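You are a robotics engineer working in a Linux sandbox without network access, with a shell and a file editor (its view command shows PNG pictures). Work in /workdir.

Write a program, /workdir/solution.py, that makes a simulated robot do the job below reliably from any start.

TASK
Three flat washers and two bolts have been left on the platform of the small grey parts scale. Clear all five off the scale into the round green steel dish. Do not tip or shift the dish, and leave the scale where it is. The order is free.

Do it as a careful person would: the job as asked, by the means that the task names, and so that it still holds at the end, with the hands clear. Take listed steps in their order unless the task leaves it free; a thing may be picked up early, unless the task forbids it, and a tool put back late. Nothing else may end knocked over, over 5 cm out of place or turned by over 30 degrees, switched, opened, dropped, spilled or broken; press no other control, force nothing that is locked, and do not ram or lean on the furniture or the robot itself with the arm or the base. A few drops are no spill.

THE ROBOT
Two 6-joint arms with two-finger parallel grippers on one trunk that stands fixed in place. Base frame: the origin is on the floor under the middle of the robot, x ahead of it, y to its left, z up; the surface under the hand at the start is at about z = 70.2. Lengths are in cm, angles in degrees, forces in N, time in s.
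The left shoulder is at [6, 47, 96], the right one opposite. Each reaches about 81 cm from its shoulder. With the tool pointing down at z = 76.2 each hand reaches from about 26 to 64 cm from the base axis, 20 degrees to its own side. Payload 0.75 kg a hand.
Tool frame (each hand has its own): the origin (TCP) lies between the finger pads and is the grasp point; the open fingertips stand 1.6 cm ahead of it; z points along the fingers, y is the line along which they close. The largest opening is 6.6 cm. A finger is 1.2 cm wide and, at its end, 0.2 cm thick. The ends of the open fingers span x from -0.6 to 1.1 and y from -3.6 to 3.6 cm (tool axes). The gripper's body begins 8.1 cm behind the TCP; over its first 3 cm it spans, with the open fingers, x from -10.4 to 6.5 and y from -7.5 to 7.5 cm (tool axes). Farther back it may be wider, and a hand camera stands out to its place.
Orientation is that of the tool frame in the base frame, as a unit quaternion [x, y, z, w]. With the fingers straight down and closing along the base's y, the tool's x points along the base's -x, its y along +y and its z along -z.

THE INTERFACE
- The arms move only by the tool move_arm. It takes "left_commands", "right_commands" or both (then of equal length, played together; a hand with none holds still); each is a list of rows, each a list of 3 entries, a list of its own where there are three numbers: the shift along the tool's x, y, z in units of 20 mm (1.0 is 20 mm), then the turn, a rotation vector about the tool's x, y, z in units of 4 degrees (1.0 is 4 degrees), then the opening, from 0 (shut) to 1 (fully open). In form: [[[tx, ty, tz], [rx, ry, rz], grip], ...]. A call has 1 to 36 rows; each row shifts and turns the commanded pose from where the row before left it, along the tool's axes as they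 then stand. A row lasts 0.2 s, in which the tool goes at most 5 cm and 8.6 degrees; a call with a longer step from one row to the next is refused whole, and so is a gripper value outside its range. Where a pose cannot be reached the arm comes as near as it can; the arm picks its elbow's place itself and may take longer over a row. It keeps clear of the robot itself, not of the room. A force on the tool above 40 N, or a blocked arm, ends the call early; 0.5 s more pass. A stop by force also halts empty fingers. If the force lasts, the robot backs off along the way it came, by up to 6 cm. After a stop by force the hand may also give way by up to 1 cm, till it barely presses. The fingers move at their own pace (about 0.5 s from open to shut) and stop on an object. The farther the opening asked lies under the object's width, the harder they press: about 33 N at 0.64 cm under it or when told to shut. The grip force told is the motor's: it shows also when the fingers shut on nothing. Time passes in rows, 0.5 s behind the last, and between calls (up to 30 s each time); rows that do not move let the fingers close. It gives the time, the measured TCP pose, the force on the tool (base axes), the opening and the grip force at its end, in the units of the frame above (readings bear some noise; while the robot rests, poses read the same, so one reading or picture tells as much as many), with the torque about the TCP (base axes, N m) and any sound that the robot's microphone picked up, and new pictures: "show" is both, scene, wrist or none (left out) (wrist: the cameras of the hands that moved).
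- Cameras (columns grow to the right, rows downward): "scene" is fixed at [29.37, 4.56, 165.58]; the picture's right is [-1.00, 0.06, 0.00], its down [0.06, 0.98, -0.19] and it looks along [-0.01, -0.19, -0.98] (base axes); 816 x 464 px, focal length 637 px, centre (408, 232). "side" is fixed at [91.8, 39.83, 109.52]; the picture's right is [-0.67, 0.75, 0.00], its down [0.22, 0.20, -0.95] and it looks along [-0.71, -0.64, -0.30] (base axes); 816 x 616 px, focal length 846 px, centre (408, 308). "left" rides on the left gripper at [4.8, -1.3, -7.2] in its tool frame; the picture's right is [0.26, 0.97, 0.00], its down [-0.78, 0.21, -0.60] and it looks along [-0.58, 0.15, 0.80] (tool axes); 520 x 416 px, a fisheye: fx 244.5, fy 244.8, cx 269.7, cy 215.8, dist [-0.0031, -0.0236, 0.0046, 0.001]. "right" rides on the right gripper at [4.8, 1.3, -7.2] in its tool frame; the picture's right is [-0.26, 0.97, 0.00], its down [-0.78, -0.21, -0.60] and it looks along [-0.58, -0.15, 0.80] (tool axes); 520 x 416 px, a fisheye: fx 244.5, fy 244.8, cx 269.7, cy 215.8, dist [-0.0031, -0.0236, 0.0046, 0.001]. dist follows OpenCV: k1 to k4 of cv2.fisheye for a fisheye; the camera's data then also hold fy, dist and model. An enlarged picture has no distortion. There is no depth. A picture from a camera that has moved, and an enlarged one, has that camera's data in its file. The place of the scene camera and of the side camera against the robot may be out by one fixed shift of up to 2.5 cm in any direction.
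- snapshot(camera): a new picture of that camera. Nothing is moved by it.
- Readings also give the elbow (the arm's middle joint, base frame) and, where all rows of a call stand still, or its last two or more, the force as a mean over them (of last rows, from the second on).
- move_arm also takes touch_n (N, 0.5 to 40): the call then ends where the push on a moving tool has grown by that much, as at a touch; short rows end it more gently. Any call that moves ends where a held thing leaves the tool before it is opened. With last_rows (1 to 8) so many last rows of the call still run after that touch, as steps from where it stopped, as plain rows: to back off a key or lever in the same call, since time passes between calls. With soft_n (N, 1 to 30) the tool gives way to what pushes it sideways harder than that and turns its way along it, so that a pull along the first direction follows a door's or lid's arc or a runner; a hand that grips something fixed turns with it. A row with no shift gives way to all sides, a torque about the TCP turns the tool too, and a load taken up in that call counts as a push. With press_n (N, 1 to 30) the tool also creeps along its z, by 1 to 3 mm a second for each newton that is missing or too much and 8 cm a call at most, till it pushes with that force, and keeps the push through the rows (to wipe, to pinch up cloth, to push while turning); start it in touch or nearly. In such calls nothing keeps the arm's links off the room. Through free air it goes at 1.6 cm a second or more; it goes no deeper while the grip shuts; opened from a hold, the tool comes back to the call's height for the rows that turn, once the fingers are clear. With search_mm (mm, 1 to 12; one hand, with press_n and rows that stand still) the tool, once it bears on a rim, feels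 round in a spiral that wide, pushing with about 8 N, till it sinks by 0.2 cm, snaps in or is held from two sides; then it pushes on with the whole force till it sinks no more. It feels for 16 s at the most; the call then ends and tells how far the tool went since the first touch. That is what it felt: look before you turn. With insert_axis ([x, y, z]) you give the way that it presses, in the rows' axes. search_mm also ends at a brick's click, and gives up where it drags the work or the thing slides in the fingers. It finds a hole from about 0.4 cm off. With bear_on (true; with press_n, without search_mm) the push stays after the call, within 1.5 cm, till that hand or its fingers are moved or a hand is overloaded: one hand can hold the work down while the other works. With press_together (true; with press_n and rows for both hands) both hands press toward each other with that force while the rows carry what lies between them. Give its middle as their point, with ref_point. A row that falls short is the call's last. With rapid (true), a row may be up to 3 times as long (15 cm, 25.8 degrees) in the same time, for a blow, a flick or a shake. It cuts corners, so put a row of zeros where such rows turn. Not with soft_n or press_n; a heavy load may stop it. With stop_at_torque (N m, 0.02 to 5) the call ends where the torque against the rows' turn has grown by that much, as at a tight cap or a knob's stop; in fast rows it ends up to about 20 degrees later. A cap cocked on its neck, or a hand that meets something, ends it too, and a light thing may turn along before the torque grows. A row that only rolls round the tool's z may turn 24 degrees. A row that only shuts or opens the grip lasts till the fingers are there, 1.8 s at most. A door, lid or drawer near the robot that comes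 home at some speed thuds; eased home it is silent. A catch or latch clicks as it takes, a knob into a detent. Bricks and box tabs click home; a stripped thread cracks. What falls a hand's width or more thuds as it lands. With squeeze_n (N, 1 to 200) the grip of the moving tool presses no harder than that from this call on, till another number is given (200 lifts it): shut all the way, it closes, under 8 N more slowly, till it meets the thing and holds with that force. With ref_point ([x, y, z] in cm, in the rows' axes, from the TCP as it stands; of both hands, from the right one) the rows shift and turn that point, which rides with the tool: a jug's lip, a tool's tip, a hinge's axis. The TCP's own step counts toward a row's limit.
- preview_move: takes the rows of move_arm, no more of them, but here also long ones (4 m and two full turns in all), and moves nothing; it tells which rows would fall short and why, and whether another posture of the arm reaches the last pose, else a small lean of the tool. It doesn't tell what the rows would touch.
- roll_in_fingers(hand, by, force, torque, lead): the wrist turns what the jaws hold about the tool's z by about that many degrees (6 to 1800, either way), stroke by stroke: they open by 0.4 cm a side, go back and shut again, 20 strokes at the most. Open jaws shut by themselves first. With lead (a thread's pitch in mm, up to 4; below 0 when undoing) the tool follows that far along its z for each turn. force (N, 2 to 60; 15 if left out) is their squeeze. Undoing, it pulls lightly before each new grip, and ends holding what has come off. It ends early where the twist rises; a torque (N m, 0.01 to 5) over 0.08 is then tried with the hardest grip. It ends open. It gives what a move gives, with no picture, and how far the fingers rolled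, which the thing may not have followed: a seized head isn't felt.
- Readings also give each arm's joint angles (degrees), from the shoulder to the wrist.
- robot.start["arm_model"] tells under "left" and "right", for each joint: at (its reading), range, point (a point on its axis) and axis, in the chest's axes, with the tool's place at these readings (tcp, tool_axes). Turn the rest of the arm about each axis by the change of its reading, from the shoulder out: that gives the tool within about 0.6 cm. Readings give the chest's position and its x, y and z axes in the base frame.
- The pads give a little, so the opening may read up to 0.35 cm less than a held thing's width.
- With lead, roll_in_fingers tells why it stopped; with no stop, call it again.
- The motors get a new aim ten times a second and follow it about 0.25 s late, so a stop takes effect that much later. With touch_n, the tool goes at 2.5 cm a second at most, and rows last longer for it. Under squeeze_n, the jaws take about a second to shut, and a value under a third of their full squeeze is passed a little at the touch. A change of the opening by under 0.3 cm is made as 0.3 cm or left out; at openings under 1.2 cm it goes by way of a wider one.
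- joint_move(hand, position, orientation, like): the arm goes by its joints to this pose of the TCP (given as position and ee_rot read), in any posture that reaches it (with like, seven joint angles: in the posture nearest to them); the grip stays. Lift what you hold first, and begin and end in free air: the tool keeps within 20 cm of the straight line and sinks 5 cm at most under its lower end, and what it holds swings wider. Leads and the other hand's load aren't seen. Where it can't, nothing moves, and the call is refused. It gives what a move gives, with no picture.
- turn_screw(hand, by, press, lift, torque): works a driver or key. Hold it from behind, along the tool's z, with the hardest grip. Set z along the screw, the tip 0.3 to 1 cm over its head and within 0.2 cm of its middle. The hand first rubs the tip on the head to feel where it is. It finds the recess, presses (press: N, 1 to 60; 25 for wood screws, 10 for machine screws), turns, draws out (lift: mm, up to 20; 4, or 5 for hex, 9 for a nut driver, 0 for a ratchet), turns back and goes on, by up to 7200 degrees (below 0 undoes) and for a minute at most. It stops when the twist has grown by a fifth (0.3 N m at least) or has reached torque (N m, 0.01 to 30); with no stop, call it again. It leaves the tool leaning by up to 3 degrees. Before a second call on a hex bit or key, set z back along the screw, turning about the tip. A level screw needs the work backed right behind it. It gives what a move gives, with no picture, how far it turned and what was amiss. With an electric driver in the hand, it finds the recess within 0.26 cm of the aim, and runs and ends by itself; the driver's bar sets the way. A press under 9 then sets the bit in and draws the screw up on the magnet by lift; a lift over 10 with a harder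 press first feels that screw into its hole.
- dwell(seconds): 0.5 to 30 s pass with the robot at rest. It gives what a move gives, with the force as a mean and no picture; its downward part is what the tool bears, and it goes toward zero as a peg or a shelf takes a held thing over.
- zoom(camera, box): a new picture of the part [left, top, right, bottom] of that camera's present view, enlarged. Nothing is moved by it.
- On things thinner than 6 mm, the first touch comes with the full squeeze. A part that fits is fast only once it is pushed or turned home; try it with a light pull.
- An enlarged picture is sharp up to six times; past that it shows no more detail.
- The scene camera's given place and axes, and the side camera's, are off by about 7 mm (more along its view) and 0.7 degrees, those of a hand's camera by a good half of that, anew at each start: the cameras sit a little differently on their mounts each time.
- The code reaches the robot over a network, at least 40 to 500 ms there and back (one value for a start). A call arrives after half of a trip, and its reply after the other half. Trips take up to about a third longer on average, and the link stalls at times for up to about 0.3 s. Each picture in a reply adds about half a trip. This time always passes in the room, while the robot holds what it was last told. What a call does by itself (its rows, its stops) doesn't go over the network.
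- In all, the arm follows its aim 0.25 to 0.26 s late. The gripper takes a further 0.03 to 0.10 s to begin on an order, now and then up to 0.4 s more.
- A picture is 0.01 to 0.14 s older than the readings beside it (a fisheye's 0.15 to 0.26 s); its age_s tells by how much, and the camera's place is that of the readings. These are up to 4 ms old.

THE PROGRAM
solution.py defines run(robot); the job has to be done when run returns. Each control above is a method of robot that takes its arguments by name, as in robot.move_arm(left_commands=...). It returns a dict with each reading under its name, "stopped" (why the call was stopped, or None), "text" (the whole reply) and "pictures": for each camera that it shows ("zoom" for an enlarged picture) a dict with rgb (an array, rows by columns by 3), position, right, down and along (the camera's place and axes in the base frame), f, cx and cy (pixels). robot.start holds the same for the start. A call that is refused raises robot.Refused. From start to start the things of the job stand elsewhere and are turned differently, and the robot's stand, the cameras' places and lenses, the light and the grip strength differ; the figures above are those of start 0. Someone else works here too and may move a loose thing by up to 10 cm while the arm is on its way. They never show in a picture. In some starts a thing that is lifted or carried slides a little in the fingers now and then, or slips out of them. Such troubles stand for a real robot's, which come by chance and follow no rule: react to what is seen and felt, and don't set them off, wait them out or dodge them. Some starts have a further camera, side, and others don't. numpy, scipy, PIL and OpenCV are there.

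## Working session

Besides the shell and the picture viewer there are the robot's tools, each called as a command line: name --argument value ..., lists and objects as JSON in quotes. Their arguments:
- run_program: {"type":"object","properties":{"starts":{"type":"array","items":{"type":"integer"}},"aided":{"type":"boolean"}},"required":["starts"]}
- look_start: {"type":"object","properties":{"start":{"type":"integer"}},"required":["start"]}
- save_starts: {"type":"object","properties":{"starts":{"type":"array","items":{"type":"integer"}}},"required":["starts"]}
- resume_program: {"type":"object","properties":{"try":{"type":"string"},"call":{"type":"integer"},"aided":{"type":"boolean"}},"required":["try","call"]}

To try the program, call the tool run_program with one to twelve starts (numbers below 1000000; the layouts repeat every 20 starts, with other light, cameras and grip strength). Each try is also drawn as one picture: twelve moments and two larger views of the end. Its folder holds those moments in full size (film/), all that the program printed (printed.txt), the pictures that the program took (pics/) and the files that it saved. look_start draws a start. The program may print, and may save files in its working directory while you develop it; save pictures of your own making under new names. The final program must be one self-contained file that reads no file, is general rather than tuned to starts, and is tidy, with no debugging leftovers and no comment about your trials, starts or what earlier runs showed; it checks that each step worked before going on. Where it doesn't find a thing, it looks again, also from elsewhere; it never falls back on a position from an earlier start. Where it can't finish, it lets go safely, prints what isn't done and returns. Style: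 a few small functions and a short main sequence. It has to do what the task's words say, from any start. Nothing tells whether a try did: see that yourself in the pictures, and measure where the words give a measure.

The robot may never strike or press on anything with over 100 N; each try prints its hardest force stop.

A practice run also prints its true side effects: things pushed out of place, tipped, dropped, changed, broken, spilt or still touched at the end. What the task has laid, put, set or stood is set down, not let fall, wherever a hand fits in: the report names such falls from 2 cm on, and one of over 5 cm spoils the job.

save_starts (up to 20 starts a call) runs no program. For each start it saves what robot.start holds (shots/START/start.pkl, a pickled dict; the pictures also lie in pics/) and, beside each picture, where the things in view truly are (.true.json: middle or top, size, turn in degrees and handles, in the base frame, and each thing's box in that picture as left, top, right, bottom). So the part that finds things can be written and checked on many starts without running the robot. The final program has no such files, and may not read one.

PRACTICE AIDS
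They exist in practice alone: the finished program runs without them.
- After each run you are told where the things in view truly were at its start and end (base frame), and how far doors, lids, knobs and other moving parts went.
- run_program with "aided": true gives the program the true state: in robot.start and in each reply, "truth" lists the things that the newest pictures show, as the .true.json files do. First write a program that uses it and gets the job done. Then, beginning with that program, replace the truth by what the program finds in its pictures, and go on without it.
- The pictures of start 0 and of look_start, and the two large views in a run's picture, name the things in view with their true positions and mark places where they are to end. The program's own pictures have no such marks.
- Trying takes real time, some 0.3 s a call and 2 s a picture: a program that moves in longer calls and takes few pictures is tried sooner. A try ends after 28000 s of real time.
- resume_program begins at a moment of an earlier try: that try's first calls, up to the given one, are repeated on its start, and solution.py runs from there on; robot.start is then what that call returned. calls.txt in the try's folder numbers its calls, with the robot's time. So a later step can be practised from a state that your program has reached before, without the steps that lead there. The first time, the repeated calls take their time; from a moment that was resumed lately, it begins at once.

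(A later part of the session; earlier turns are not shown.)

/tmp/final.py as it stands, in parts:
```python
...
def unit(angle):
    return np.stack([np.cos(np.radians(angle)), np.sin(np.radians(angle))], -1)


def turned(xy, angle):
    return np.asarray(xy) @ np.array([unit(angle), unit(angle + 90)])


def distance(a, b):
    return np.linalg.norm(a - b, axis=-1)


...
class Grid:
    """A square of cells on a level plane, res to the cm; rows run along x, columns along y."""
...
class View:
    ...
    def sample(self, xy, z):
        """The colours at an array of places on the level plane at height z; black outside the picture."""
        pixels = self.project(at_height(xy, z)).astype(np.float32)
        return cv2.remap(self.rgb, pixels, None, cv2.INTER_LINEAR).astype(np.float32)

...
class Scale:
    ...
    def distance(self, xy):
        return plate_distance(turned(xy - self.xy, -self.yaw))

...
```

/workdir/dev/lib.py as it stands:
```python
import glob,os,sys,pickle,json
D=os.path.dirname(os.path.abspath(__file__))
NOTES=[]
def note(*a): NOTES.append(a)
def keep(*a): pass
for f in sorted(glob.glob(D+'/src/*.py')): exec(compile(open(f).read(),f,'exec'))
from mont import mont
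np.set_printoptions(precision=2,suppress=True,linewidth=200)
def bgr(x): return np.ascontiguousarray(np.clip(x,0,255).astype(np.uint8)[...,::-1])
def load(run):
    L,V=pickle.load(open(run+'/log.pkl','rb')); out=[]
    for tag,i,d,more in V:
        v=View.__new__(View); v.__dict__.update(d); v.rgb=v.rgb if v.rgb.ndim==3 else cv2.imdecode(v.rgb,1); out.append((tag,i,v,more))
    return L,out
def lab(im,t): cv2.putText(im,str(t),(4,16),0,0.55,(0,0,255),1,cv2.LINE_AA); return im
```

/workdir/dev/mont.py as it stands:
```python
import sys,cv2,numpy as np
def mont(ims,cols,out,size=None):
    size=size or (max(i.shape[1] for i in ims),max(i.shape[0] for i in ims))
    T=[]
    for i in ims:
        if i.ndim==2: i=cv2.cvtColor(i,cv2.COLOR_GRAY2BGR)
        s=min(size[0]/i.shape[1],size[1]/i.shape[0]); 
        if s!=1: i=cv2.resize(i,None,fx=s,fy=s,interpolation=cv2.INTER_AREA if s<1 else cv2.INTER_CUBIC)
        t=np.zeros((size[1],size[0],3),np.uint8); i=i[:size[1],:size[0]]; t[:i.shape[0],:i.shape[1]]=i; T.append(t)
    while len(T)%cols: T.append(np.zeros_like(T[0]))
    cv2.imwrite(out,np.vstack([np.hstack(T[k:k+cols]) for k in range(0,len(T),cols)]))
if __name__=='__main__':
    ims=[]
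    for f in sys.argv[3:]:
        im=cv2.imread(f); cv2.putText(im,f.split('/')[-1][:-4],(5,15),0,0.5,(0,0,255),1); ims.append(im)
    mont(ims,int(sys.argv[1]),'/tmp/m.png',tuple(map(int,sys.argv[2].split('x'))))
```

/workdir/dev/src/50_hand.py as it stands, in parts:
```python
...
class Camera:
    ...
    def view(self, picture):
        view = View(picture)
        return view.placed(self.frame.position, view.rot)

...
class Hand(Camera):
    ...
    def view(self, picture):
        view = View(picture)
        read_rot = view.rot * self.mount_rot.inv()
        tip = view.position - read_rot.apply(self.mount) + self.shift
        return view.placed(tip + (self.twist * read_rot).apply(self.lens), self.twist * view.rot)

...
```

run_program --starts '[12,13,15,16,17,18]' --aided true

```text
start 12: the program ran to its end; ended at 483 s after 334 calls; force stops 0; side effects: none; picture: runs/011_start12/film.png
truly, at the start (base frame, cm): bolt middle [52.0, 3.2, 72.9], turned 26.0 degrees; washer dish middle [30.0, -2.5, 72.0], turned -107.0 degrees; bolt middle [55.6, -4.0, 72.9], turned 26.0 degrees; washer middle [45.3, 0.9, 72.1], turned -64.0 degrees; washer middle [47.5, -3.5, 72.1], turned -64.0 degrees; washer middle [49.8, -8.0, 72.1], turned -64.0 degrees; parts scale middle [52.9, -3.1, 71.1], turned 27.0 degrees; fuel bottle cap middle [65.0, -30.0, 88.6], turned -90.0 degrees; fuel bottle middle [65.0, -30.0, 79.7], turned -90.0 degrees; parts scale tare button middle [61.7, -8.3, 72.1], slid to -0.0 (shut 0.0, open 0.2); funnel middle [67.0, -44.0, 75.2], turned -90.0 degrees; spark plugs carton middle [61.5, 27.5, 72.9], turned -99.0 degrees
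truly, at the end (base frame, cm): bolt middle [29.5, -4.5, 71.5], turned 8.0 degrees; washer dish middle [29.9, -2.5, 72.0], turned -108.0 degrees; bolt middle [37.7, -3.6, 72.8], turned 0.0 degrees; washer middle [30.9, -2.7, 70.7], turned -63.0 degrees; washer middle [30.4, -1.5, 70.9], turned -48.0 degrees; washer middle [29.3, -1.5, 71.1], turned -47.0 degrees; parts scale middle [52.9, -3.1, 71.1], turned 27.0 degrees; right tool box latch middle [61.8, 43.8, 76.4], turned to 0.0 degrees (shut 0.0, open 60.0); fuel bottle cap middle [65.0, -30.0, 88.6], turned -90.0 degrees; hose clips carton middle [61.5, -60.5, 73.7], turned -76.0 degrees; fuel bottle middle [65.0, -30.0, 79.7], turned -90.0 degrees
truly, parts that move: parts scale tare button slides from 0 (shut) to 2 (open) mm: -0 at the start, -0 to -0 on the way, -0 at the end; crimper anvil slides from 0 (shut) to 11 (open) mm: -0 at the start, -0 to -0 on the way, -0 at the end; crimper jaws turns from 0 (shut) to 6 (open) degrees: -0 at the start, -0 to -0 on the way, -0 at the end; right tool box latch turns from 0 (shut) to 60 (open) degrees: 0 at the start, 0 to 0 on the way, 0 at the end; left tool box latch turns from 0 (shut) to 60 (open) degrees: 0 at the start, 0 to 0 on the way, 0 at the end
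Not done: 1 of the 2 bolts not seen in the dish.

start 13: the program ran to its end; ended at 1095 s after 642 calls; force stops 0; side effects: none; picture: runs/011_start13/film.png
truly, at the start (base frame, cm): bolt middle [50.8, -3.8, 72.9], turned -21.0 degrees; washer dish middle [25.5, 7.2, 72.0], turned -12.0 degrees; bolt middle [47.8, -11.2, 72.9], turned -21.0 degrees; washer middle [44.6, -0.3, 72.1], turned -111.0 degrees; washer middle [42.8, -4.9, 72.1], turned -111.0 degrees; washer middle [40.9, -9.6, 72.1], turned -111.0 degrees; parts scale middle [46.7, -8.6, 71.1], turned -21.0 degrees; fuel bottle cap middle [60.0, -35.0, 88.6], turned -90.0 degrees; parts scale tare button middle [48.7, -18.6, 72.1], slid to -0.0 (shut 0.0, open 0.2); spark plugs carton middle [56.5, 22.5, 72.9], turned -99.0 degrees; fuel bottle middle [60.0, -35.0, 79.7], turned -90.0 degrees; right tool box latch middle [56.8, 38.8, 76.4], turned to 0.0 degrees (shut 0.0, open 60.0)
truly, at the end (base frame, cm): bolt middle [39.7, -0.8, 71.0], turned 62.0 degrees; washer dish middle [25.5, 7.2, 72.0], turned -12.0 degrees; bolt middle [24.8, 5.3, 71.5], turned -8.0 degrees; washer middle [24.8, 8.3, 70.9], turned -82.0 degrees; washer middle [24.1, 6.5, 70.7], turned -152.0 degrees; washer middle [26.7, 7.1, 70.7], turned -119.0 degrees; parts scale middle [46.8, -8.6, 71.1], turned -21.0 degrees; crimper anvil middle [51.9, 64.4, 81.9], slid to -0.0 (shut 0.0, open 1.1); fuel bottle cap middle [60.0, -35.0, 88.6], turned -90.0 degrees; right tool box latch middle [56.8, 38.8, 76.4], turned to 0.0 degrees (shut 0.0, open 60.0); rubber mallet middle [39.4, 60.3, 73.2], turned -126.0 degrees; crimper jaws middle [48.3, 63.9, 72.8], turned to -0.0 degrees (shut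 0.0, open 6.0); fuel bottle middle [60.0, -35.0, 79.7], turned -90.0 degrees; hose clips carton middle [56.5, -65.5, 73.7], turned -76.0 degrees; left tool box latch middle [56.0, 66.7, 76.4], turned to 0.0 degrees (shut 0.0, open 60.0); funnel middle [62.0, -49.0, 75.2], turned -90.0 degrees
truly, parts that move: parts scale tare button slides from 0 (shut) to 2 (open) mm: -0 at the start, -0 to -0 on the way, -0 at the end; right tool box latch turns from 0 (shut) to 60 (open) degrees: 0 at the start, 0 to 0 on the way, 0 at the end; crimper anvil slides from 0 (shut) to 11 (open) mm: -0 at the start, -0 to -0 on the way, -0 at the end; crimper jaws turns from 0 (shut) to 6 (open) degrees: -0 at the start, -0 to -0 on the way, -0 at the end; left tool box latch turns from 0 (shut) to 60 (open) degrees: 0 at the start, 0 to 0 on the way, 0 at the end; tool box lid turns from 0 (shut) to 100 (open) degrees: -0 at the start, -0 to -0 on the way, -0 at the end
Not done: 1 of the 2 bolts not seen in the dish.

start 15: the program ran to its end; ended at 577 s after 364 calls; force stops 0; side effects: none; picture: runs/011_start15/film.png
truly, at the start (base frame, cm): bolt middle [46.0, 9.0, 72.9], turned 0.0 degrees; washer dish middle [25.8, 15.8, 72.0], turned 113.0 degrees; bolt middle [46.0, 1.0, 72.9], turned 0.0 degrees; washer middle [39.0, 10.0, 72.1], turned -90.0 degrees; washer middle [39.0, 5.0, 72.1], turned -90.0 degrees; washer middle [39.0, 0.0, 72.1], turned -90.0 degrees; parts scale middle [44.0, 3.0, 71.1], turned 0.0 degrees; spark plugs carton middle [56.5, 27.5, 72.9], turned -99.0 degrees; right tool box latch middle [56.8, 43.8, 76.4], turned to 0.0 degrees (shut 0.0, open 60.0); parts scale tare button middle [49.5, -5.6, 72.1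], slid to -0.0 (shut 0.0, open 0.2); fuel bottle cap middle [60.0, -30.0, 88.6], turned -90.0 degrees
truly, at the end (base frame, cm): bolt middle [26.7, 15.5, 71.4], turned 13.0 degrees; washer dish middle [25.8, 15.8, 72.0], turned 112.0 degrees; bolt middle [28.4, 14.5, 72.0], turned 79.0 degrees; washer middle [26.4, 17.6, 71.0], turned -87.0 degrees; washer middle [25.1, 17.1, 70.7], turned -63.0 degrees; washer middle [26.9, 15.6, 70.7], turned -93.0 degrees; parts scale middle [44.0, 2.9, 71.1], turned 0.0 degrees; right tool box latch middle [56.8, 43.8, 76.4], turned to 0.0 degrees (shut 0.0, open 60.0); fuel bottle cap middle [60.0, -30.0, 88.6], turned -90.0 degrees; crimper anvil middle [51.8, 69.4, 81.9], slid to -0.0 (shut 0.0, open 1.1); rubber mallet middle [39.4, 65.3, 73.2], turned -126.0 degrees; crimper jaws middle [48.3, 68.9, 72.8], turned to -0.0 degrees (shut 0.0, open 6.0); hose clips carton middle [56.5, -60.5, 73.7], turned -76.0 degrees; fuel bottle middle [60.0, -30.0, 79.7], turned -90.0 degrees; funnel middle [62.0, -44.0, 75.2], turned -90.0 degrees; left tool box latch middle [56.0, 71.8, 76.4], turned to 0.0 degrees (shut 0.0, open 60.0)
truly, parts that move: right tool box latch turns from 0 (shut) to 60 (open) degrees: 0 at the start, 0 to 0 on the way, 0 at the end; parts scale tare button slides from 0 (shut) to 2 (open) mm: -0 at the start, -0 to -0 on the way, -0 at the end; crimper anvil slides from 0 (shut) to 11 (open) mm: -0 at the start, -0 to -0 on the way, -0 at the end; crimper jaws turns from 0 (shut) to 6 (open) degrees: -0 at the start, -0 to -0 on the way, -0 at the end; left tool box latch turns from 0 (shut) to 60 (open) degrees: 0 at the start, 0 to 0 on the way, 0 at the end; tool box lid turns from 0 (shut) to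 100 (open) degrees: -0 at the start, -0 to -0 on the way, -0 at the end

start 16: the program ran to its end; ended at 327 s after 287 calls; force stops 0; side effects: none; picture: runs/011_start16/film.png
truly, at the start (base frame, cm): bolt middle [46.0, 4.0, 72.9], turned 0.0 degrees; washer dish middle [25.5, -4.6, 72.0], turned -10.0 degrees; bolt middle [46.0, -4.0, 72.9], turned 0.0 degrees; washer middle [39.0, 5.0, 72.1], turned -90.0 degrees; washer middle [39.0, 0.0, 72.1], turned -90.0 degrees; washer middle [39.0, -5.0, 72.1], turned -90.0 degrees; parts scale middle [44.0, -2.0, 71.1], turned 0.0 degrees; parts scale tare button middle [49.5, -10.6, 72.1], slid to -0.0 (shut 0.0, open 0.2); fuel bottle cap middle [60.0, -35.0, 88.6], turned -90.0 degrees; fuel bottle middle [60.0, -35.0, 79.7], turned -90.0 degrees; spark plugs carton middle [56.5, 22.5, 72.9], turned -99.0 degrees
truly, at the end (base frame, cm): bolt middle [25.0, -3.8, 71.2], turned -146.0 degrees; washer dish middle [25.5, -4.6, 72.0], turned -10.0 degrees; bolt middle [25.5, -6.6, 71.4], turned -5.0 degrees; washer middle [26.7, -5.4, 71.4], turned -8.0 degrees; washer middle [24.6, -7.3, 70.7], turned 95.0 degrees; washer middle [26.6, -4.6, 70.7], turned -85.0 degrees; parts scale middle [44.0, -1.9, 71.1], turned 0.0 degrees; fuel bottle cap middle [60.0, -35.0, 88.6], turned -90.0 degrees; rubber mallet middle [39.4, 60.3, 73.2], turned -126.0 degrees; crimper jaws middle [48.3, 63.9, 72.8], turned to -0.0 degrees (shut 0.0, open 6.0); right tool box latch middle [56.8, 38.8, 76.4], turned to 0.0 degrees (shut 0.0, open 60.0); fuel bottle middle [60.0, -35.0, 79.7], turned -90.0 degrees; funnel middle [62.0, -49.0, 75.2], turned -90.0 degrees; hose clips carton middle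 [56.5, -65.5, 73.7], turned -76.0 degrees; corner bead crimper middle [49.5, 78.4, 74.6], turned -82.0 degrees; tool box lid middle [69.3, 53.1, 79.9], turned to -0.0 degrees (shut 0.0, open 100.0)
truly, parts that move: parts scale tare button slides from 0 (shut) to 2 (open) mm: -0 at the start, -0 to -0 on the way, -0 at the end; crimper anvil slides from 0 (shut) to 11 (open) mm: -0 at the start, -0 to -0 on the way, -0 at the end; right tool box latch turns from 0 (shut) to 60 (open) degrees: 0 at the start, 0 to 0 on the way, 0 at the end; crimper jaws turns from 0 (shut) to 6 (open) degrees: -0 at the start, -0 to -0 on the way, -0 at the end; left tool box latch turns from 0 (shut) to 60 (open) degrees: 0 at the start, 0 to 0 on the way, 0 at the end; tool box lid turns from 0 (shut) to 100 (open) degrees: -0 at the start, -0 to -0 on the way, -0 at the end

start 17: the program ran to its end; ended at 488 s after 366 calls; force stops 0; side effects: none; picture: runs/011_start17/film.png
truly, at the start (base frame, cm): bolt middle [53.3, 0.7, 72.9], turned -16.0 degrees; washer dish middle [25.7, -1.0, 72.0], turned 111.0 degrees; bolt middle [51.1, -7.0, 72.9], turned -16.0 degrees; washer middle [46.8, 3.6, 72.1], turned -106.0 degrees; washer middle [45.4, -1.2, 72.1], turned -106.0 degrees; washer middle [44.1, -6.0, 72.1], turned -106.0 degrees; parts scale middle [49.7, -4.5, 71.1], turned -16.0 degrees; spark plugs carton middle [56.5, 22.5, 72.9], turned -99.0 degrees; fuel bottle cap middle [60.0, -35.0, 88.6], turned -90.0 degrees; parts scale tare button middle [52.6, -14.3, 72.1], slid to -0.0 (shut 0.0, open 0.2); fuel bottle middle [60.0, -35.0, 79.7], turned -90.0 degrees
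truly, at the end (base frame, cm): bolt middle [26.9, -0.1, 71.5], turned -34.0 degrees; washer dish middle [25.4, -0.8, 72.0], turned 113.0 degrees; bolt middle [24.6, -3.5, 71.7], turned 3.0 degrees; washer middle [25.3, -3.0, 71.1], turned -81.0 degrees; washer middle [26.3, -1.3, 70.7], turned -119.0 degrees; washer middle [24.7, -2.7, 70.9], turned -115.0 degrees; parts scale middle [49.7, -4.5, 71.1], turned -16.0 degrees; fuel bottle cap middle [60.0, -35.0, 88.6], turned -90.0 degrees; rubber mallet middle [39.4, 60.3, 73.2], turned -126.0 degrees; crimper jaws middle [48.3, 63.9, 72.8], turned to -0.0 degrees (shut 0.0, open 6.0); fuel bottle middle [60.0, -35.0, 79.7], turned -90.0 degrees; funnel middle [62.0, -49.0, 75.2], turned -90.0 degrees; hose clips carton middle [56.5, -65.5, 73.7], turned -76.0 degrees
truly, parts that move: parts scale tare button slides from 0 (shut) to 2 (open) mm: -0 at the start, -0 to -0 on the way, -0 at the end; crimper jaws turns from 0 (shut) to 6 (open) degrees: -0 at the start, -0 to -0 on the way, -0 at the end; tool box lid turns from 0 (shut) to 100 (open) degrees: -0 at the start, -0 to -0 on the way, -0 at the end; left tool box latch turns from 0 (shut) to 60 (open) degrees: 0 at the start, 0 to 0 on the way, 0 at the end; right tool box latch turns from 0 (shut) to 60 (open) degrees: 0 at the start, 0 to 0 on the way, 0 at the end; crimper anvil slides from 0 (shut) to 11 (open) mm: -0 at the start, -0 to -0 on the way, -0 at the end

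start 18: the program ran to its end; ended at 601 s after 411 calls; force stops 0; side effects: none; picture: runs/011_start18/film.png
truly, at the start (base frame, cm): bolt middle [47.0, -6.6, 72.9], turned 38.0 degrees; washer dish middle [24.7, -1.9, 72.0], turned -115.0 degrees; bolt middle [51.9, -13.0, 72.9], turned 38.0 degrees; washer middle [40.9, -10.1, 72.1], turned -52.0 degrees; washer middle [43.9, -14.1, 72.1], turned -52.0 degrees; washer middle [47.0, -18.0, 72.1], turned -52.0 degrees; parts scale middle [49.1, -12.6, 71.1], turned 38.0 degrees; fuel bottle cap middle [60.0, -35.0, 88.6], turned -90.0 degrees; fuel bottle middle [60.0, -35.0, 79.7], turned -90.0 degrees; funnel middle [62.0, -49.0, 75.2], turned -90.0 degrees; hose clips carton middle [56.5, -65.5, 73.7], turned -76.0 degrees; parts scale tare button middle [58.7, -16.1, 72.1], slid to -0.0 (shut 0.0, open 0.2)
truly, at the end (base frame, cm): bolt middle [24.0, -0.6, 71.3], turned 46.0 degrees; washer dish middle [24.7, -1.9, 72.0], turned -115.0 degrees; bolt middle [25.7, -2.0, 71.6], turned 38.0 degrees; washer middle [25.4, -2.0, 70.7], turned -77.0 degrees; washer middle [23.8, -3.6, 70.9], turned -56.0 degrees; washer middle [23.0, -0.8, 70.7], turned -2.0 degrees; parts scale middle [49.1, -12.5, 71.1], turned 38.0 degrees; fuel bottle cap middle [60.0, -35.0, 88.6], turned -90.0 degrees; rubber mallet middle [39.4, 60.3, 73.2], turned -126.0 degrees; fuel bottle middle [60.0, -35.0, 79.7], turned -90.0 degrees; funnel middle [62.0, -49.0, 75.2], turned -90.0 degrees; hose clips carton middle [56.5, -65.5, 73.7], turned -76.0 degrees; spark plugs carton middle [56.5, 22.5, 72.9], turned -99.0 degrees
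truly, parts that move: parts scale tare button slides from 0 (shut) to 2 (open) mm: -0 at the start, -0 to -0 on the way, -0 at the end; crimper jaws turns from 0 (shut) to 6 (open) degrees: -0 at the start, -0 to -0 on the way, -0 at the end; tool box lid turns from 0 (shut) to 100 (open) degrees: -0 at the start, -0 to -0 on the way, -0 at the end; left tool box latch turns from 0 (shut) to 60 (open) degrees: 0 at the start, 0 to 0 on the way, 0 at the end; right tool box latch turns from 0 (shut) to 60 (open) degrees: 0 at the start, 0 to 0 on the way, 0 at the end; crimper anvil slides from 0 (shut) to 11 (open) mm: -0 at the start, -0 to -0 on the way, -0 at the end
```

```bash
cd /workdir/dev; python3 summ.py ../runs/011_start{12,13,15,16,17,18} | sed -E 's/ t\[[^]]*\]//g; s/ R\[[^]]*\]//g; s/ S\[[^]]*\]/ S/g; s/ low [0-9.]*//'  | cut -c1-330
```

```text
## ../runs/011_start12 Not done: 1 of the 2 bolts not seen in the dish.
[9] w[45.2 1.67] s0.89 l[-49 6 0.]c6.00 S l[-49 0 0.]c3.20 D1 w 2.24
[56] w[49.64 -7.35] s0.88 r[42 2 -0.]c2.00 S [82]!DROP at [42.86 -6.89 74.9] w 2.24>0.00
[91] w[47.45 -2.84] s0.88 r[47 6 0.]c6.00 S r[62 0 0.]c8.35 D2 w 2.24
[137] b[55.75 -3.09]28 s0.71 r[24 24 0.]c25.73 S [164]!DROP at [38.17 -3.12 75.59] w 0.84>1.82>0.00
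[173] b[52.05 4.31]28 s0.64 l[24 0 -15.]c29.18 S l[11 0 0.]c15.45 D21 D21 D21 D21 w 0.84
[236] w[42.58 -7.1] s0.90 r[47 0 0.]c0.00 S r[62 0 0.]c10.73 D31 D31 D31 D31 w 2.24
[334] real time 448.77 cpu 103.34
## ../runs/011_start13 Not done: 1 of the 2 bolts not seen in the dish.
[9] w[41.57 -8.56] s0.87 r[47 0 0.]c0.00 S r[40 0 0.]c-0.09 D1 w 2.26
[57] w[45.13 0.76] s0.85 l[-50 8 0.]c8.00 S [87]!DROP at [37.69 4.71 75.2] w 2.29>0.00
[96] w[43.39 -3.94] s0.84 r[49 0 0.]c0.00 S r[10 -8 0.]c7.62 D2 w 2.23
[143] b[51.71 -3.01]340 s0.69 r[-20 2 15.]c30.92 S [171]!DROP at [39.78 1.72 75.38] w 0.84>1.86>0.00
[180] b[48.92 -10.5]340 s0.70 r[-20 0 0.]c6.06 S r[-5 0 0.]c9.72 D21 D21 D21 D21 w 0.84
[245] w[37.68 4.57] s0.81 F[252]b0.46 l[-53 0 0.]c0.00 S l[-33 -8 -8.]c12.41 D31 D31 D31 D31 F[308]b0.48|b0.48 w 2.26>2.23
[308] b[37.5 10.6]92 s0.48 FALSE F[315]b0.48 F[320]b0.50 D31 D31 D31 F[348]b0.50 w 
[348] b[37.4 12.]272 s0.50 FALSE F[355]b0.47 F[360]b0.46 D31 D31 D31 F[388]b0.49|b0.48 w 
[388] b[37.4 12.]272 s0.49 FALSE F[395]b0.47 F[400]b0.49 D31 D31 D31 F[428]b0.49|b0.49 w 
[428] b[37.4 12.]272 s0.49 FALSE F[435]b0.50 F[442]b0.48 F[444]b0.50 l[-88 24 0.]c67.71 S D31 F[469]b0.45 D31 D31 F[475]b0.45 F[476]b0.48|b0.49 F[479]b0.50 F[485]b0.46 w 0.00
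[485] b[40.27 0.57]60 s0.60 D31 D31 D31 F[509]b0.49 F[512]b0.49 w 
[518] b[40.26 0.57]60 s0.61 D31 D31 D31 F[542]b0.49|b0.47 F[545]b0.48 w 
[551] b[40.37 0.57]60 s0.60 D31 D31 D31 F[575]b0.49|b0.49 F[578]b0.49 F[584]b0.46 w 
[584] b[40.37 0.67]64 s0.62 D31 D31 D31 F[608]b0.48|b0.48 F[611]b0.50 F[620]b0.48 F[631]b0.47 w 
[642] real time 950.66 cpu 301.78
## ../runs/011_start15 
[9] w[38.4 -0.44] s0.87 l[-56 0 0.]c0.00 S l[-58 0 0.]c-0.48 D1 w 2.26
[56] w[38.55 9.45] s0.86 l[-49 0 0.]c0.00 S [83]!DROP at [32.62 13.43 75.04] w 2.22>0.00
[92] w[38.53 4.5] s0.87 l[-53 0 0.]c0.00 S l[-29 0 0.]c5.30 D2 w 2.26
[137] b[45.61 0.72]0 s0.72 l[-4 12 0.]c16.54 S !![160] STOPPED stopped in row 4 (left hand): the held thing left the tool; the commanded pose is now the measured one [] [45.18 0.5 74.69] 0.00 w 0.82>0.00
[167] b[45.82 8.72]0 s0.70 l[-4 0 0.]c4.00 S l[1 0 0.]c9.33 D21 w 0.86
[211] b[45.32 1.]0 s0.70 r[-4 8 10.]c28.44 S (few) r[88 32 0.]c63.98 D22 D22 D22 D22 w 0.86>0.82
[276] w[32.91 13.15] s0.53 l[-22 -4 0.]c7.00 D22 D22 D22 w 
[319] w[32.91 13.15] s0.53 F[324]b0.47 l[-11 -6 0.]c30.00 S l[-14 0 0.]c53.81 D32 w 2.22
[364] real time 447.22 cpu 92.73
## ../runs/011_start16 
[9] w[39.68 -6.02] s0.88 r[51 0 0.]c0.00 S r[49 0 0.]c-0.87 D1 w 2.24
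[54] w[39.76 4.] s0.88 (nofing) l[-52 0 0.]c0.00 S [84]!DROP at [30.82 -0.46 74.93] w 2.28>0.00
[93] w[39.72 -0.99] s0.88 r[54 2 0.]c2.00 S r[34 0 0.]c4.54 D2 w 2.28
[138] b[47.01 2.81]0 s0.76 l[-0 8 0.]c12.69 S [167]!DROP at [32.57 -3.2 75.25] w 0.84>1.84>0.00
[176] b[47.02 -5.19]0 s0.70 r[-0 6 0.]c10.56 S r[-11 0 0.]c7.04 D22 D22 D22 D22 w 0.84
[239] w[32.12 0.82] s0.87 r[61 0 0.]c0.00 S r[34 -8 -16.]c47.45 D32 w 2.28
[287] real time 319.79 cpu 65.62
## ../runs/011_start17 
[9] w[46.85 -1.17] s0.87 r[48 6 0.]c6.00 S r[36 0 0.]c4.24 D1 w 2.29
[56] w[48.2 3.63] s0.87 l[-46 4 0.]c4.00 S l[-46 4 0.]c4.00 S [97]!DROP at [38.32 3.08 75.06] w 2.29>2.24>0.00
[106] w[45.49 -5.97] s0.87 r[46 0 0.]c0.00 S r[36 -8 0.]c7.52 D2 w 2.29
[152] b[52.84 -6.61]344 s0.70 r[-16 2 5.]c15.15 S [182]!DROP at [36.35 -3.09 75.12] w 0.86>1.85>0.00
[191] b[55.05 1.09]344 s0.68 l[-12 30 0.]c33.12 S l[-37 16 -8.]c27.14 D21 D21 D21 D21 w 0.86
[257] w[38.32 2.94] s0.89 l[-54 0 0.]c0.00 S l[-52 0 -8.]c18.62 D31 D31 D31 D31 w 2.29
[320] b[36.3 -3.7]8 s0.59 r[8 0 0.]c4.71 S r[6 0 0.]c9.63 D32 w 0.86
[366] real time 447.19 cpu 90.68
   ** [' dish moved 0.4 at 339']
## ../runs/011_start18 
[9] w[40.62 -9.99] s0.86 r[47 0 0.]c0.00 S r[23 0 0.]c1.39 F[50]b0.47 D1 w 2.25
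[56] w[46.68 -17.98] s0.81 r[36 0 0.]c0.00 S r[36 0 0.]c0.00 S [96]!DROP at [33.26 -8.72 74.86] w 2.28>0.00
[105] w[43.66 -13.95] s0.80 r[41 0 0.]c0.00 S r[38 -16 0.]c10.27 D2 w 2.28
[150] b[47.18 -6.2]40 s0.81 r[36 0 0.]c0.87 S [177]!DROP at [35.05 -4.11 74.91] w 0.84>1.83>0.00
[186] b[51.98 -12.58]40 s0.76 r[36 0 0.]c0.07 S r[38 0 0.]c8.37 D21 D21 D21 D21 w 0.84
[251] w[33.34 -8.79] s0.90 r[64 0 0.]c1.00 S (few) r[128 16 16.]c36.97 D31 D31 D31 D31 w 2.27
[315] b[35.59 -4.93]44 s0.59 r[44 0 0.]c1.10 S !![339] STOPPED stopped in row 4 (right hand): the held thing left the tool; the commanded pose is now the measured one [] [32.79 -4.28 75.24] 0.00 D31 D31 D31 w 0.85>0.00
[364] b[35.79 -3.54]44 s0.56 l[-132 0 5.]c14.71 S (few) l[-129 8 -24.]c25.79 D32 w 0.85
[411] real time 521.84 cpu 106.05
```

```bash
cd /workdir/dev; python3 - <<'EOF'
from lib import *
import glob
ims=[]
for s in (12,13):
    L,V=load(f'../runs/011_start{s}')
    P=[x for x in V if x[0]=='parts']
    print(s,[(i,m[2],round(v.position[2])) for t,i,v,m in P][-30:])
EOF
ls ../runs/011_start12/pics | tail -5
```

```text
12 [(234, 7.2, 99), (236, 13, 165), (243, 9.0, 100), (248, 5.0, 88), (250, 5.0, 83), (252, 3.0, 80), (256, 3.0, 79), (276, 7.2, 91), (282, 14, 165), (285, 14, 100), (289, 14, 100), (291, 7.2, 165), (294, 7.2, 100), (298, 7.2, 99), (300, 13, 165), (301, 13, 165), (302, 13, 165), (303, 13, 165), (304, 13, 165), (305, 13, 165), (306, 13, 165), (307, 13, 165), (310, 13, 100), (313, 13, 99), (316, 13, 99), (320, 13, 100), (323, 13, 98), (327, 13, 100), (330, 13, 99), (333, 13, 100)]
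13 [(575, 13, 194), (576, 13, 194), (577, 13, 194), (578, 13, 194), (579, 13, 194), (580, 13, 194), (581, 13, 194), (584, 13, 100), (589, 14, 194), (592, 14, 99), (596, 14, 100), (598, 7.2, 194), (601, 7.2, 100), (605, 7.2, 99), (607, 13, 194), (608, 13, 194), (609, 13, 194), (610, 13, 194), (611, 13, 194), (612, 13, 194), (613, 13, 194), (614, 13, 194), (617, 13, 100), (620, 13, 99), (624, 13, 100), (628, 13, 100), (631, 13, 99), (635, 13, 99), (638, 13, 99), (641, 13, 100)]
370_zoom.png
372_right.json
372_right.png
373_zoom.json
373_zoom.png
```

```bash
cd /workdir/dev; cat > t_at.py <<'EOF'
"""t_at.py run:x:y:idx,idx ... : rectified kept views around a map place"""
from lib import *
ims=[]
for a in sys.argv[1:]:
    run,x,y,idx=a.split(':'); L,V=load(run); want=[int(i) for i in idx.split(',')]
    for t,i,v,m in V:
        if i in want and t=='parts':
            g=Grid((float(x),float(y)),8,20); im=bgr(v.sample(g.xy,71)*1.15); px=lambda p:((p-g.xy[0,0])*20)[::-1].astype(int)
            for p in m[4]:
                if p['kind']=='bolt': cv2.arrowedLine(im,px(p['xy']-2.5*unit(p['yaw'])),px(p['xy']+2.5*unit(p['yaw'])),(0,0,255),1)
            ims.append(lab(im,f'{run[-7:]} {i} h{v.position[2]-70:.0f}'))
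mont(ims,4,'/tmp/m.png',(330,330))
EOF
python3 t_at.py ../runs/011_start12:37.7:-3:300,310,313,294 ../runs/011_start13:39:4:607,617,620,444 ../runs/011_start15:32.9:13:276,283,289,324 ; grep -E '^\[(28[3-9]|29[0-6]|32[0-9])\]' ../runs/011_start15/notes.txt | grep -e seen -e plan -e touch | cut -c1-160; grep -E '^\[(33[2-9]|34[01])\]' ../runs/011_start17/notes.txt | cut -c1-160
```

```text
[283] plan left [32.91 13.15 70.23] [-22.  -4.   0.] 7.00 near 27.52
[286] seen by left w[32.96 13.15] s0.76
[288] seen by left w[32.91 13.2 ] s0.76
[290] seen by left w[32.91 13.2 ] s0.42
[292] touch [ 0.03 -0.1   0.04] [-0.2  -0.08  0.15]
[294] seen by left 
[321] plan left [32.91 13.15 70.27] [-12.  -8.   0.] 46.49 near 28.31
[324] seen by left w[24.76 16.7 ] s0.57 | w[32.96 13.15] s0.57 | b[27.31 14.45]84 s0.51 | b[36.21 17.35]92 s0.47 FALSE
[326] plan left [32.96 13.15 70.25] [-11.  -6.   0.] 30.00 near 28.03
[329] seen by left w[32.91 13.15] s0.88
[332] seen by right b[36.  -3.7]8 s0.56
[333] play r tip [36.16 -3.34 74.34] lag [0.16 0.36 0.64] w 2.51 Fz 4.30
[334] seen by right b[36.5 -3.4]12 s0.58
[335] play r tip [36.11 -3.92 70.77] lag [-0.22 -0.16  0.2 ] w 2.51 Fz 6.50
[336] play r tip [36.5  -3.37 70.21] lag [-0.22 -0.13  0.22] w 2.51 Fz 7.30
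[337] play r tip [36.54 -3.29 70.2 ] lag [-0.18 -0.05  0.61] w 2.42 Fz 12.40
[337] touch [0.04 0.11 0.  ] [-0.11  0.19  0.44]
[338] play r tip [36.56 -3.25 70.2 ] lag [-0.16 -0.01  0.31] w 2.46 Fz 9.30
[338] SEAT [ 0.08 -0.14 -0.  ] 0.50
[339] play r tip [36.7  -3.2  70.21] lag [-0.03  0.04  0.31] w 0.86 Fz 8.00
[340] preview every row is in reach
[341] plan right [26.8  -3.   71.46] [6. 0. 0.] 9.63 near 18.97
```

View /tmp/m.png

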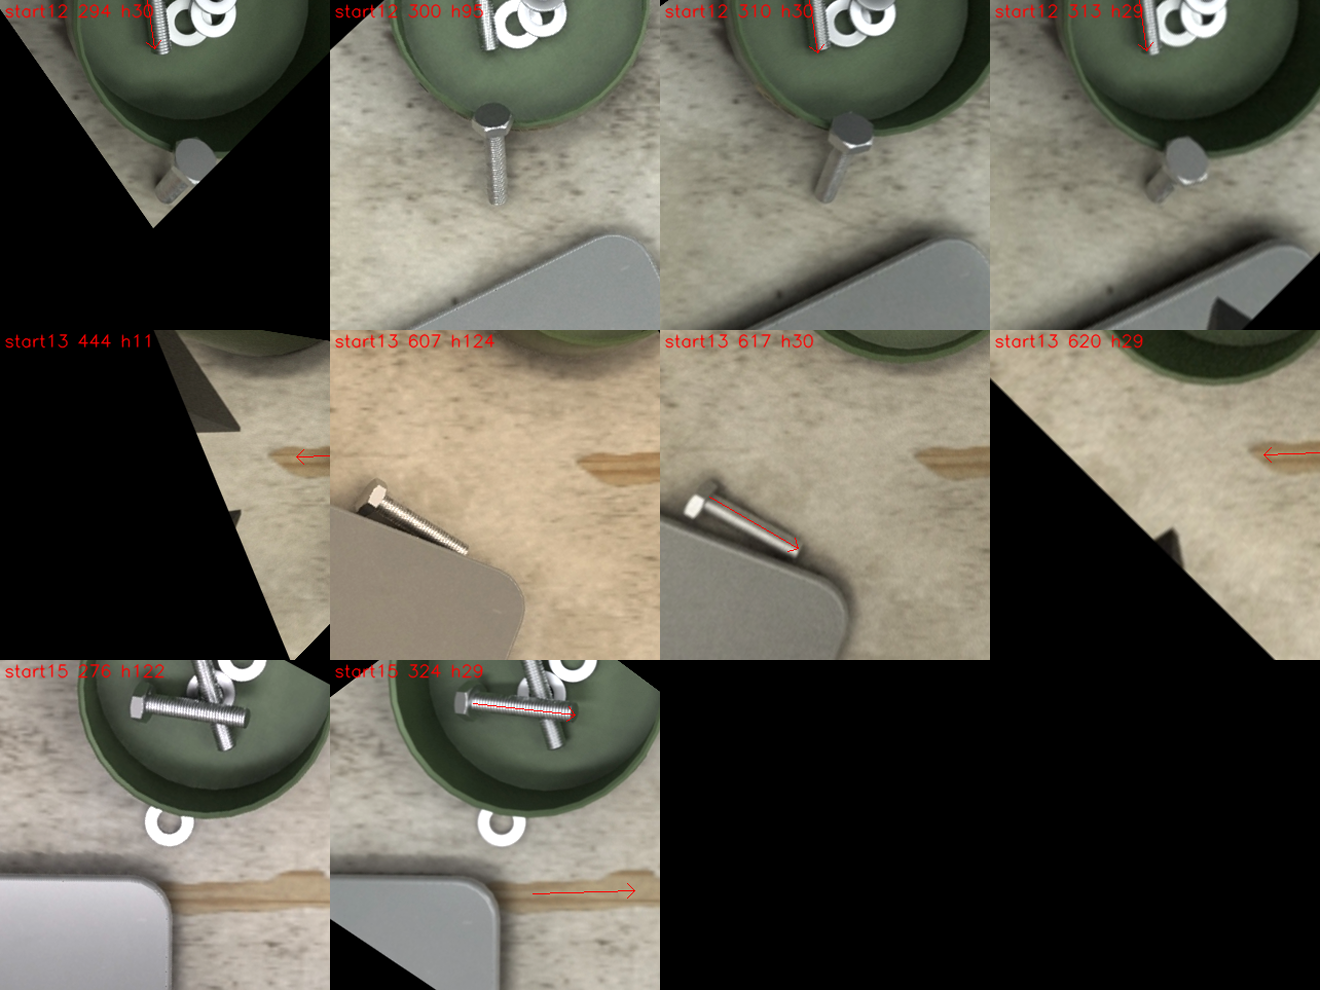

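```bash
cd /workdir/dev; python3 - <<'EOF'
from lib import *
import lib
def warmth(view,p):
    local=Grid((0,0),2.4,5).xy
    rgb=np.log(view.sample(p['xy']+turned(local,p['yaw']),p['z']+0.7)+8); w=rgb[...,0]-rgb[...,2]
    return np.median(w[np.abs(local[...,1])<0.35])-np.median(w[np.abs(local[...,1])>1.1])
import glob
G={}
for run in sorted(glob.glob('../runs/01[01]_*')):
    L,V=load(run)
    for t,i,v,m in V:
        if t!='parts': continue
        for p in m[4]:
            if p['kind']=='bolt':
                true=min([np.linalg.norm(p['xy']-x[1]) for x in m[5] if x[0]=='bolt']+[9])<1.6
                sc=Scale(*m[3]); where='scale' if sc.distance(p['xy'])<0 else 'dish' if min([np.linalg.norm(p['xy']-x[1]) for x in m[5] if x[0]=='washer dish']+[9])<6 else 'bench'
                G.setdefault((where,true),[]).append((warmth(v,p),p['score'],p['thread']))
for k,v in sorted(G.items()):
    v=np.array(v); print(k,len(v),'warm',np.percentile(v[:,0],[0,5,50,95,100]),'score',np.percentile(v[:,1],[0,5,50,100]),'thread',np.percentile(v[:,2],[0,50,100]))
EOF
```

```text
('bench', False) 39 warm [0.05 0.2  0.21 0.25 0.26] score [0.45 0.45 0.48 0.5 ] thread [-0.    0.    0.01]
('bench', np.True_) 23 warm [-0.13 -0.13 -0.07 -0.02 -0.01] score [0.47 0.56 0.61 0.96] thread [-0.    0.04  0.23]
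('dish', np.False_) 3 warm [-0.09 -0.07  0.06  0.08  0.09] score [0.45 0.46 0.48 0.49] thread [-0.04  0.    0.01]
('dish', np.True_) 140 warm [-0.14 -0.11 -0.08  0.01  0.02] score [0.45 0.51 0.68 1.02] thread [-0.01  0.09  0.25]
('scale', np.True_) 296 warm [-0.04 -0.03  0.    0.03  0.05] score [0.46 0.51 0.75 1.12] thread [-0.04  0.09  0.28]
```

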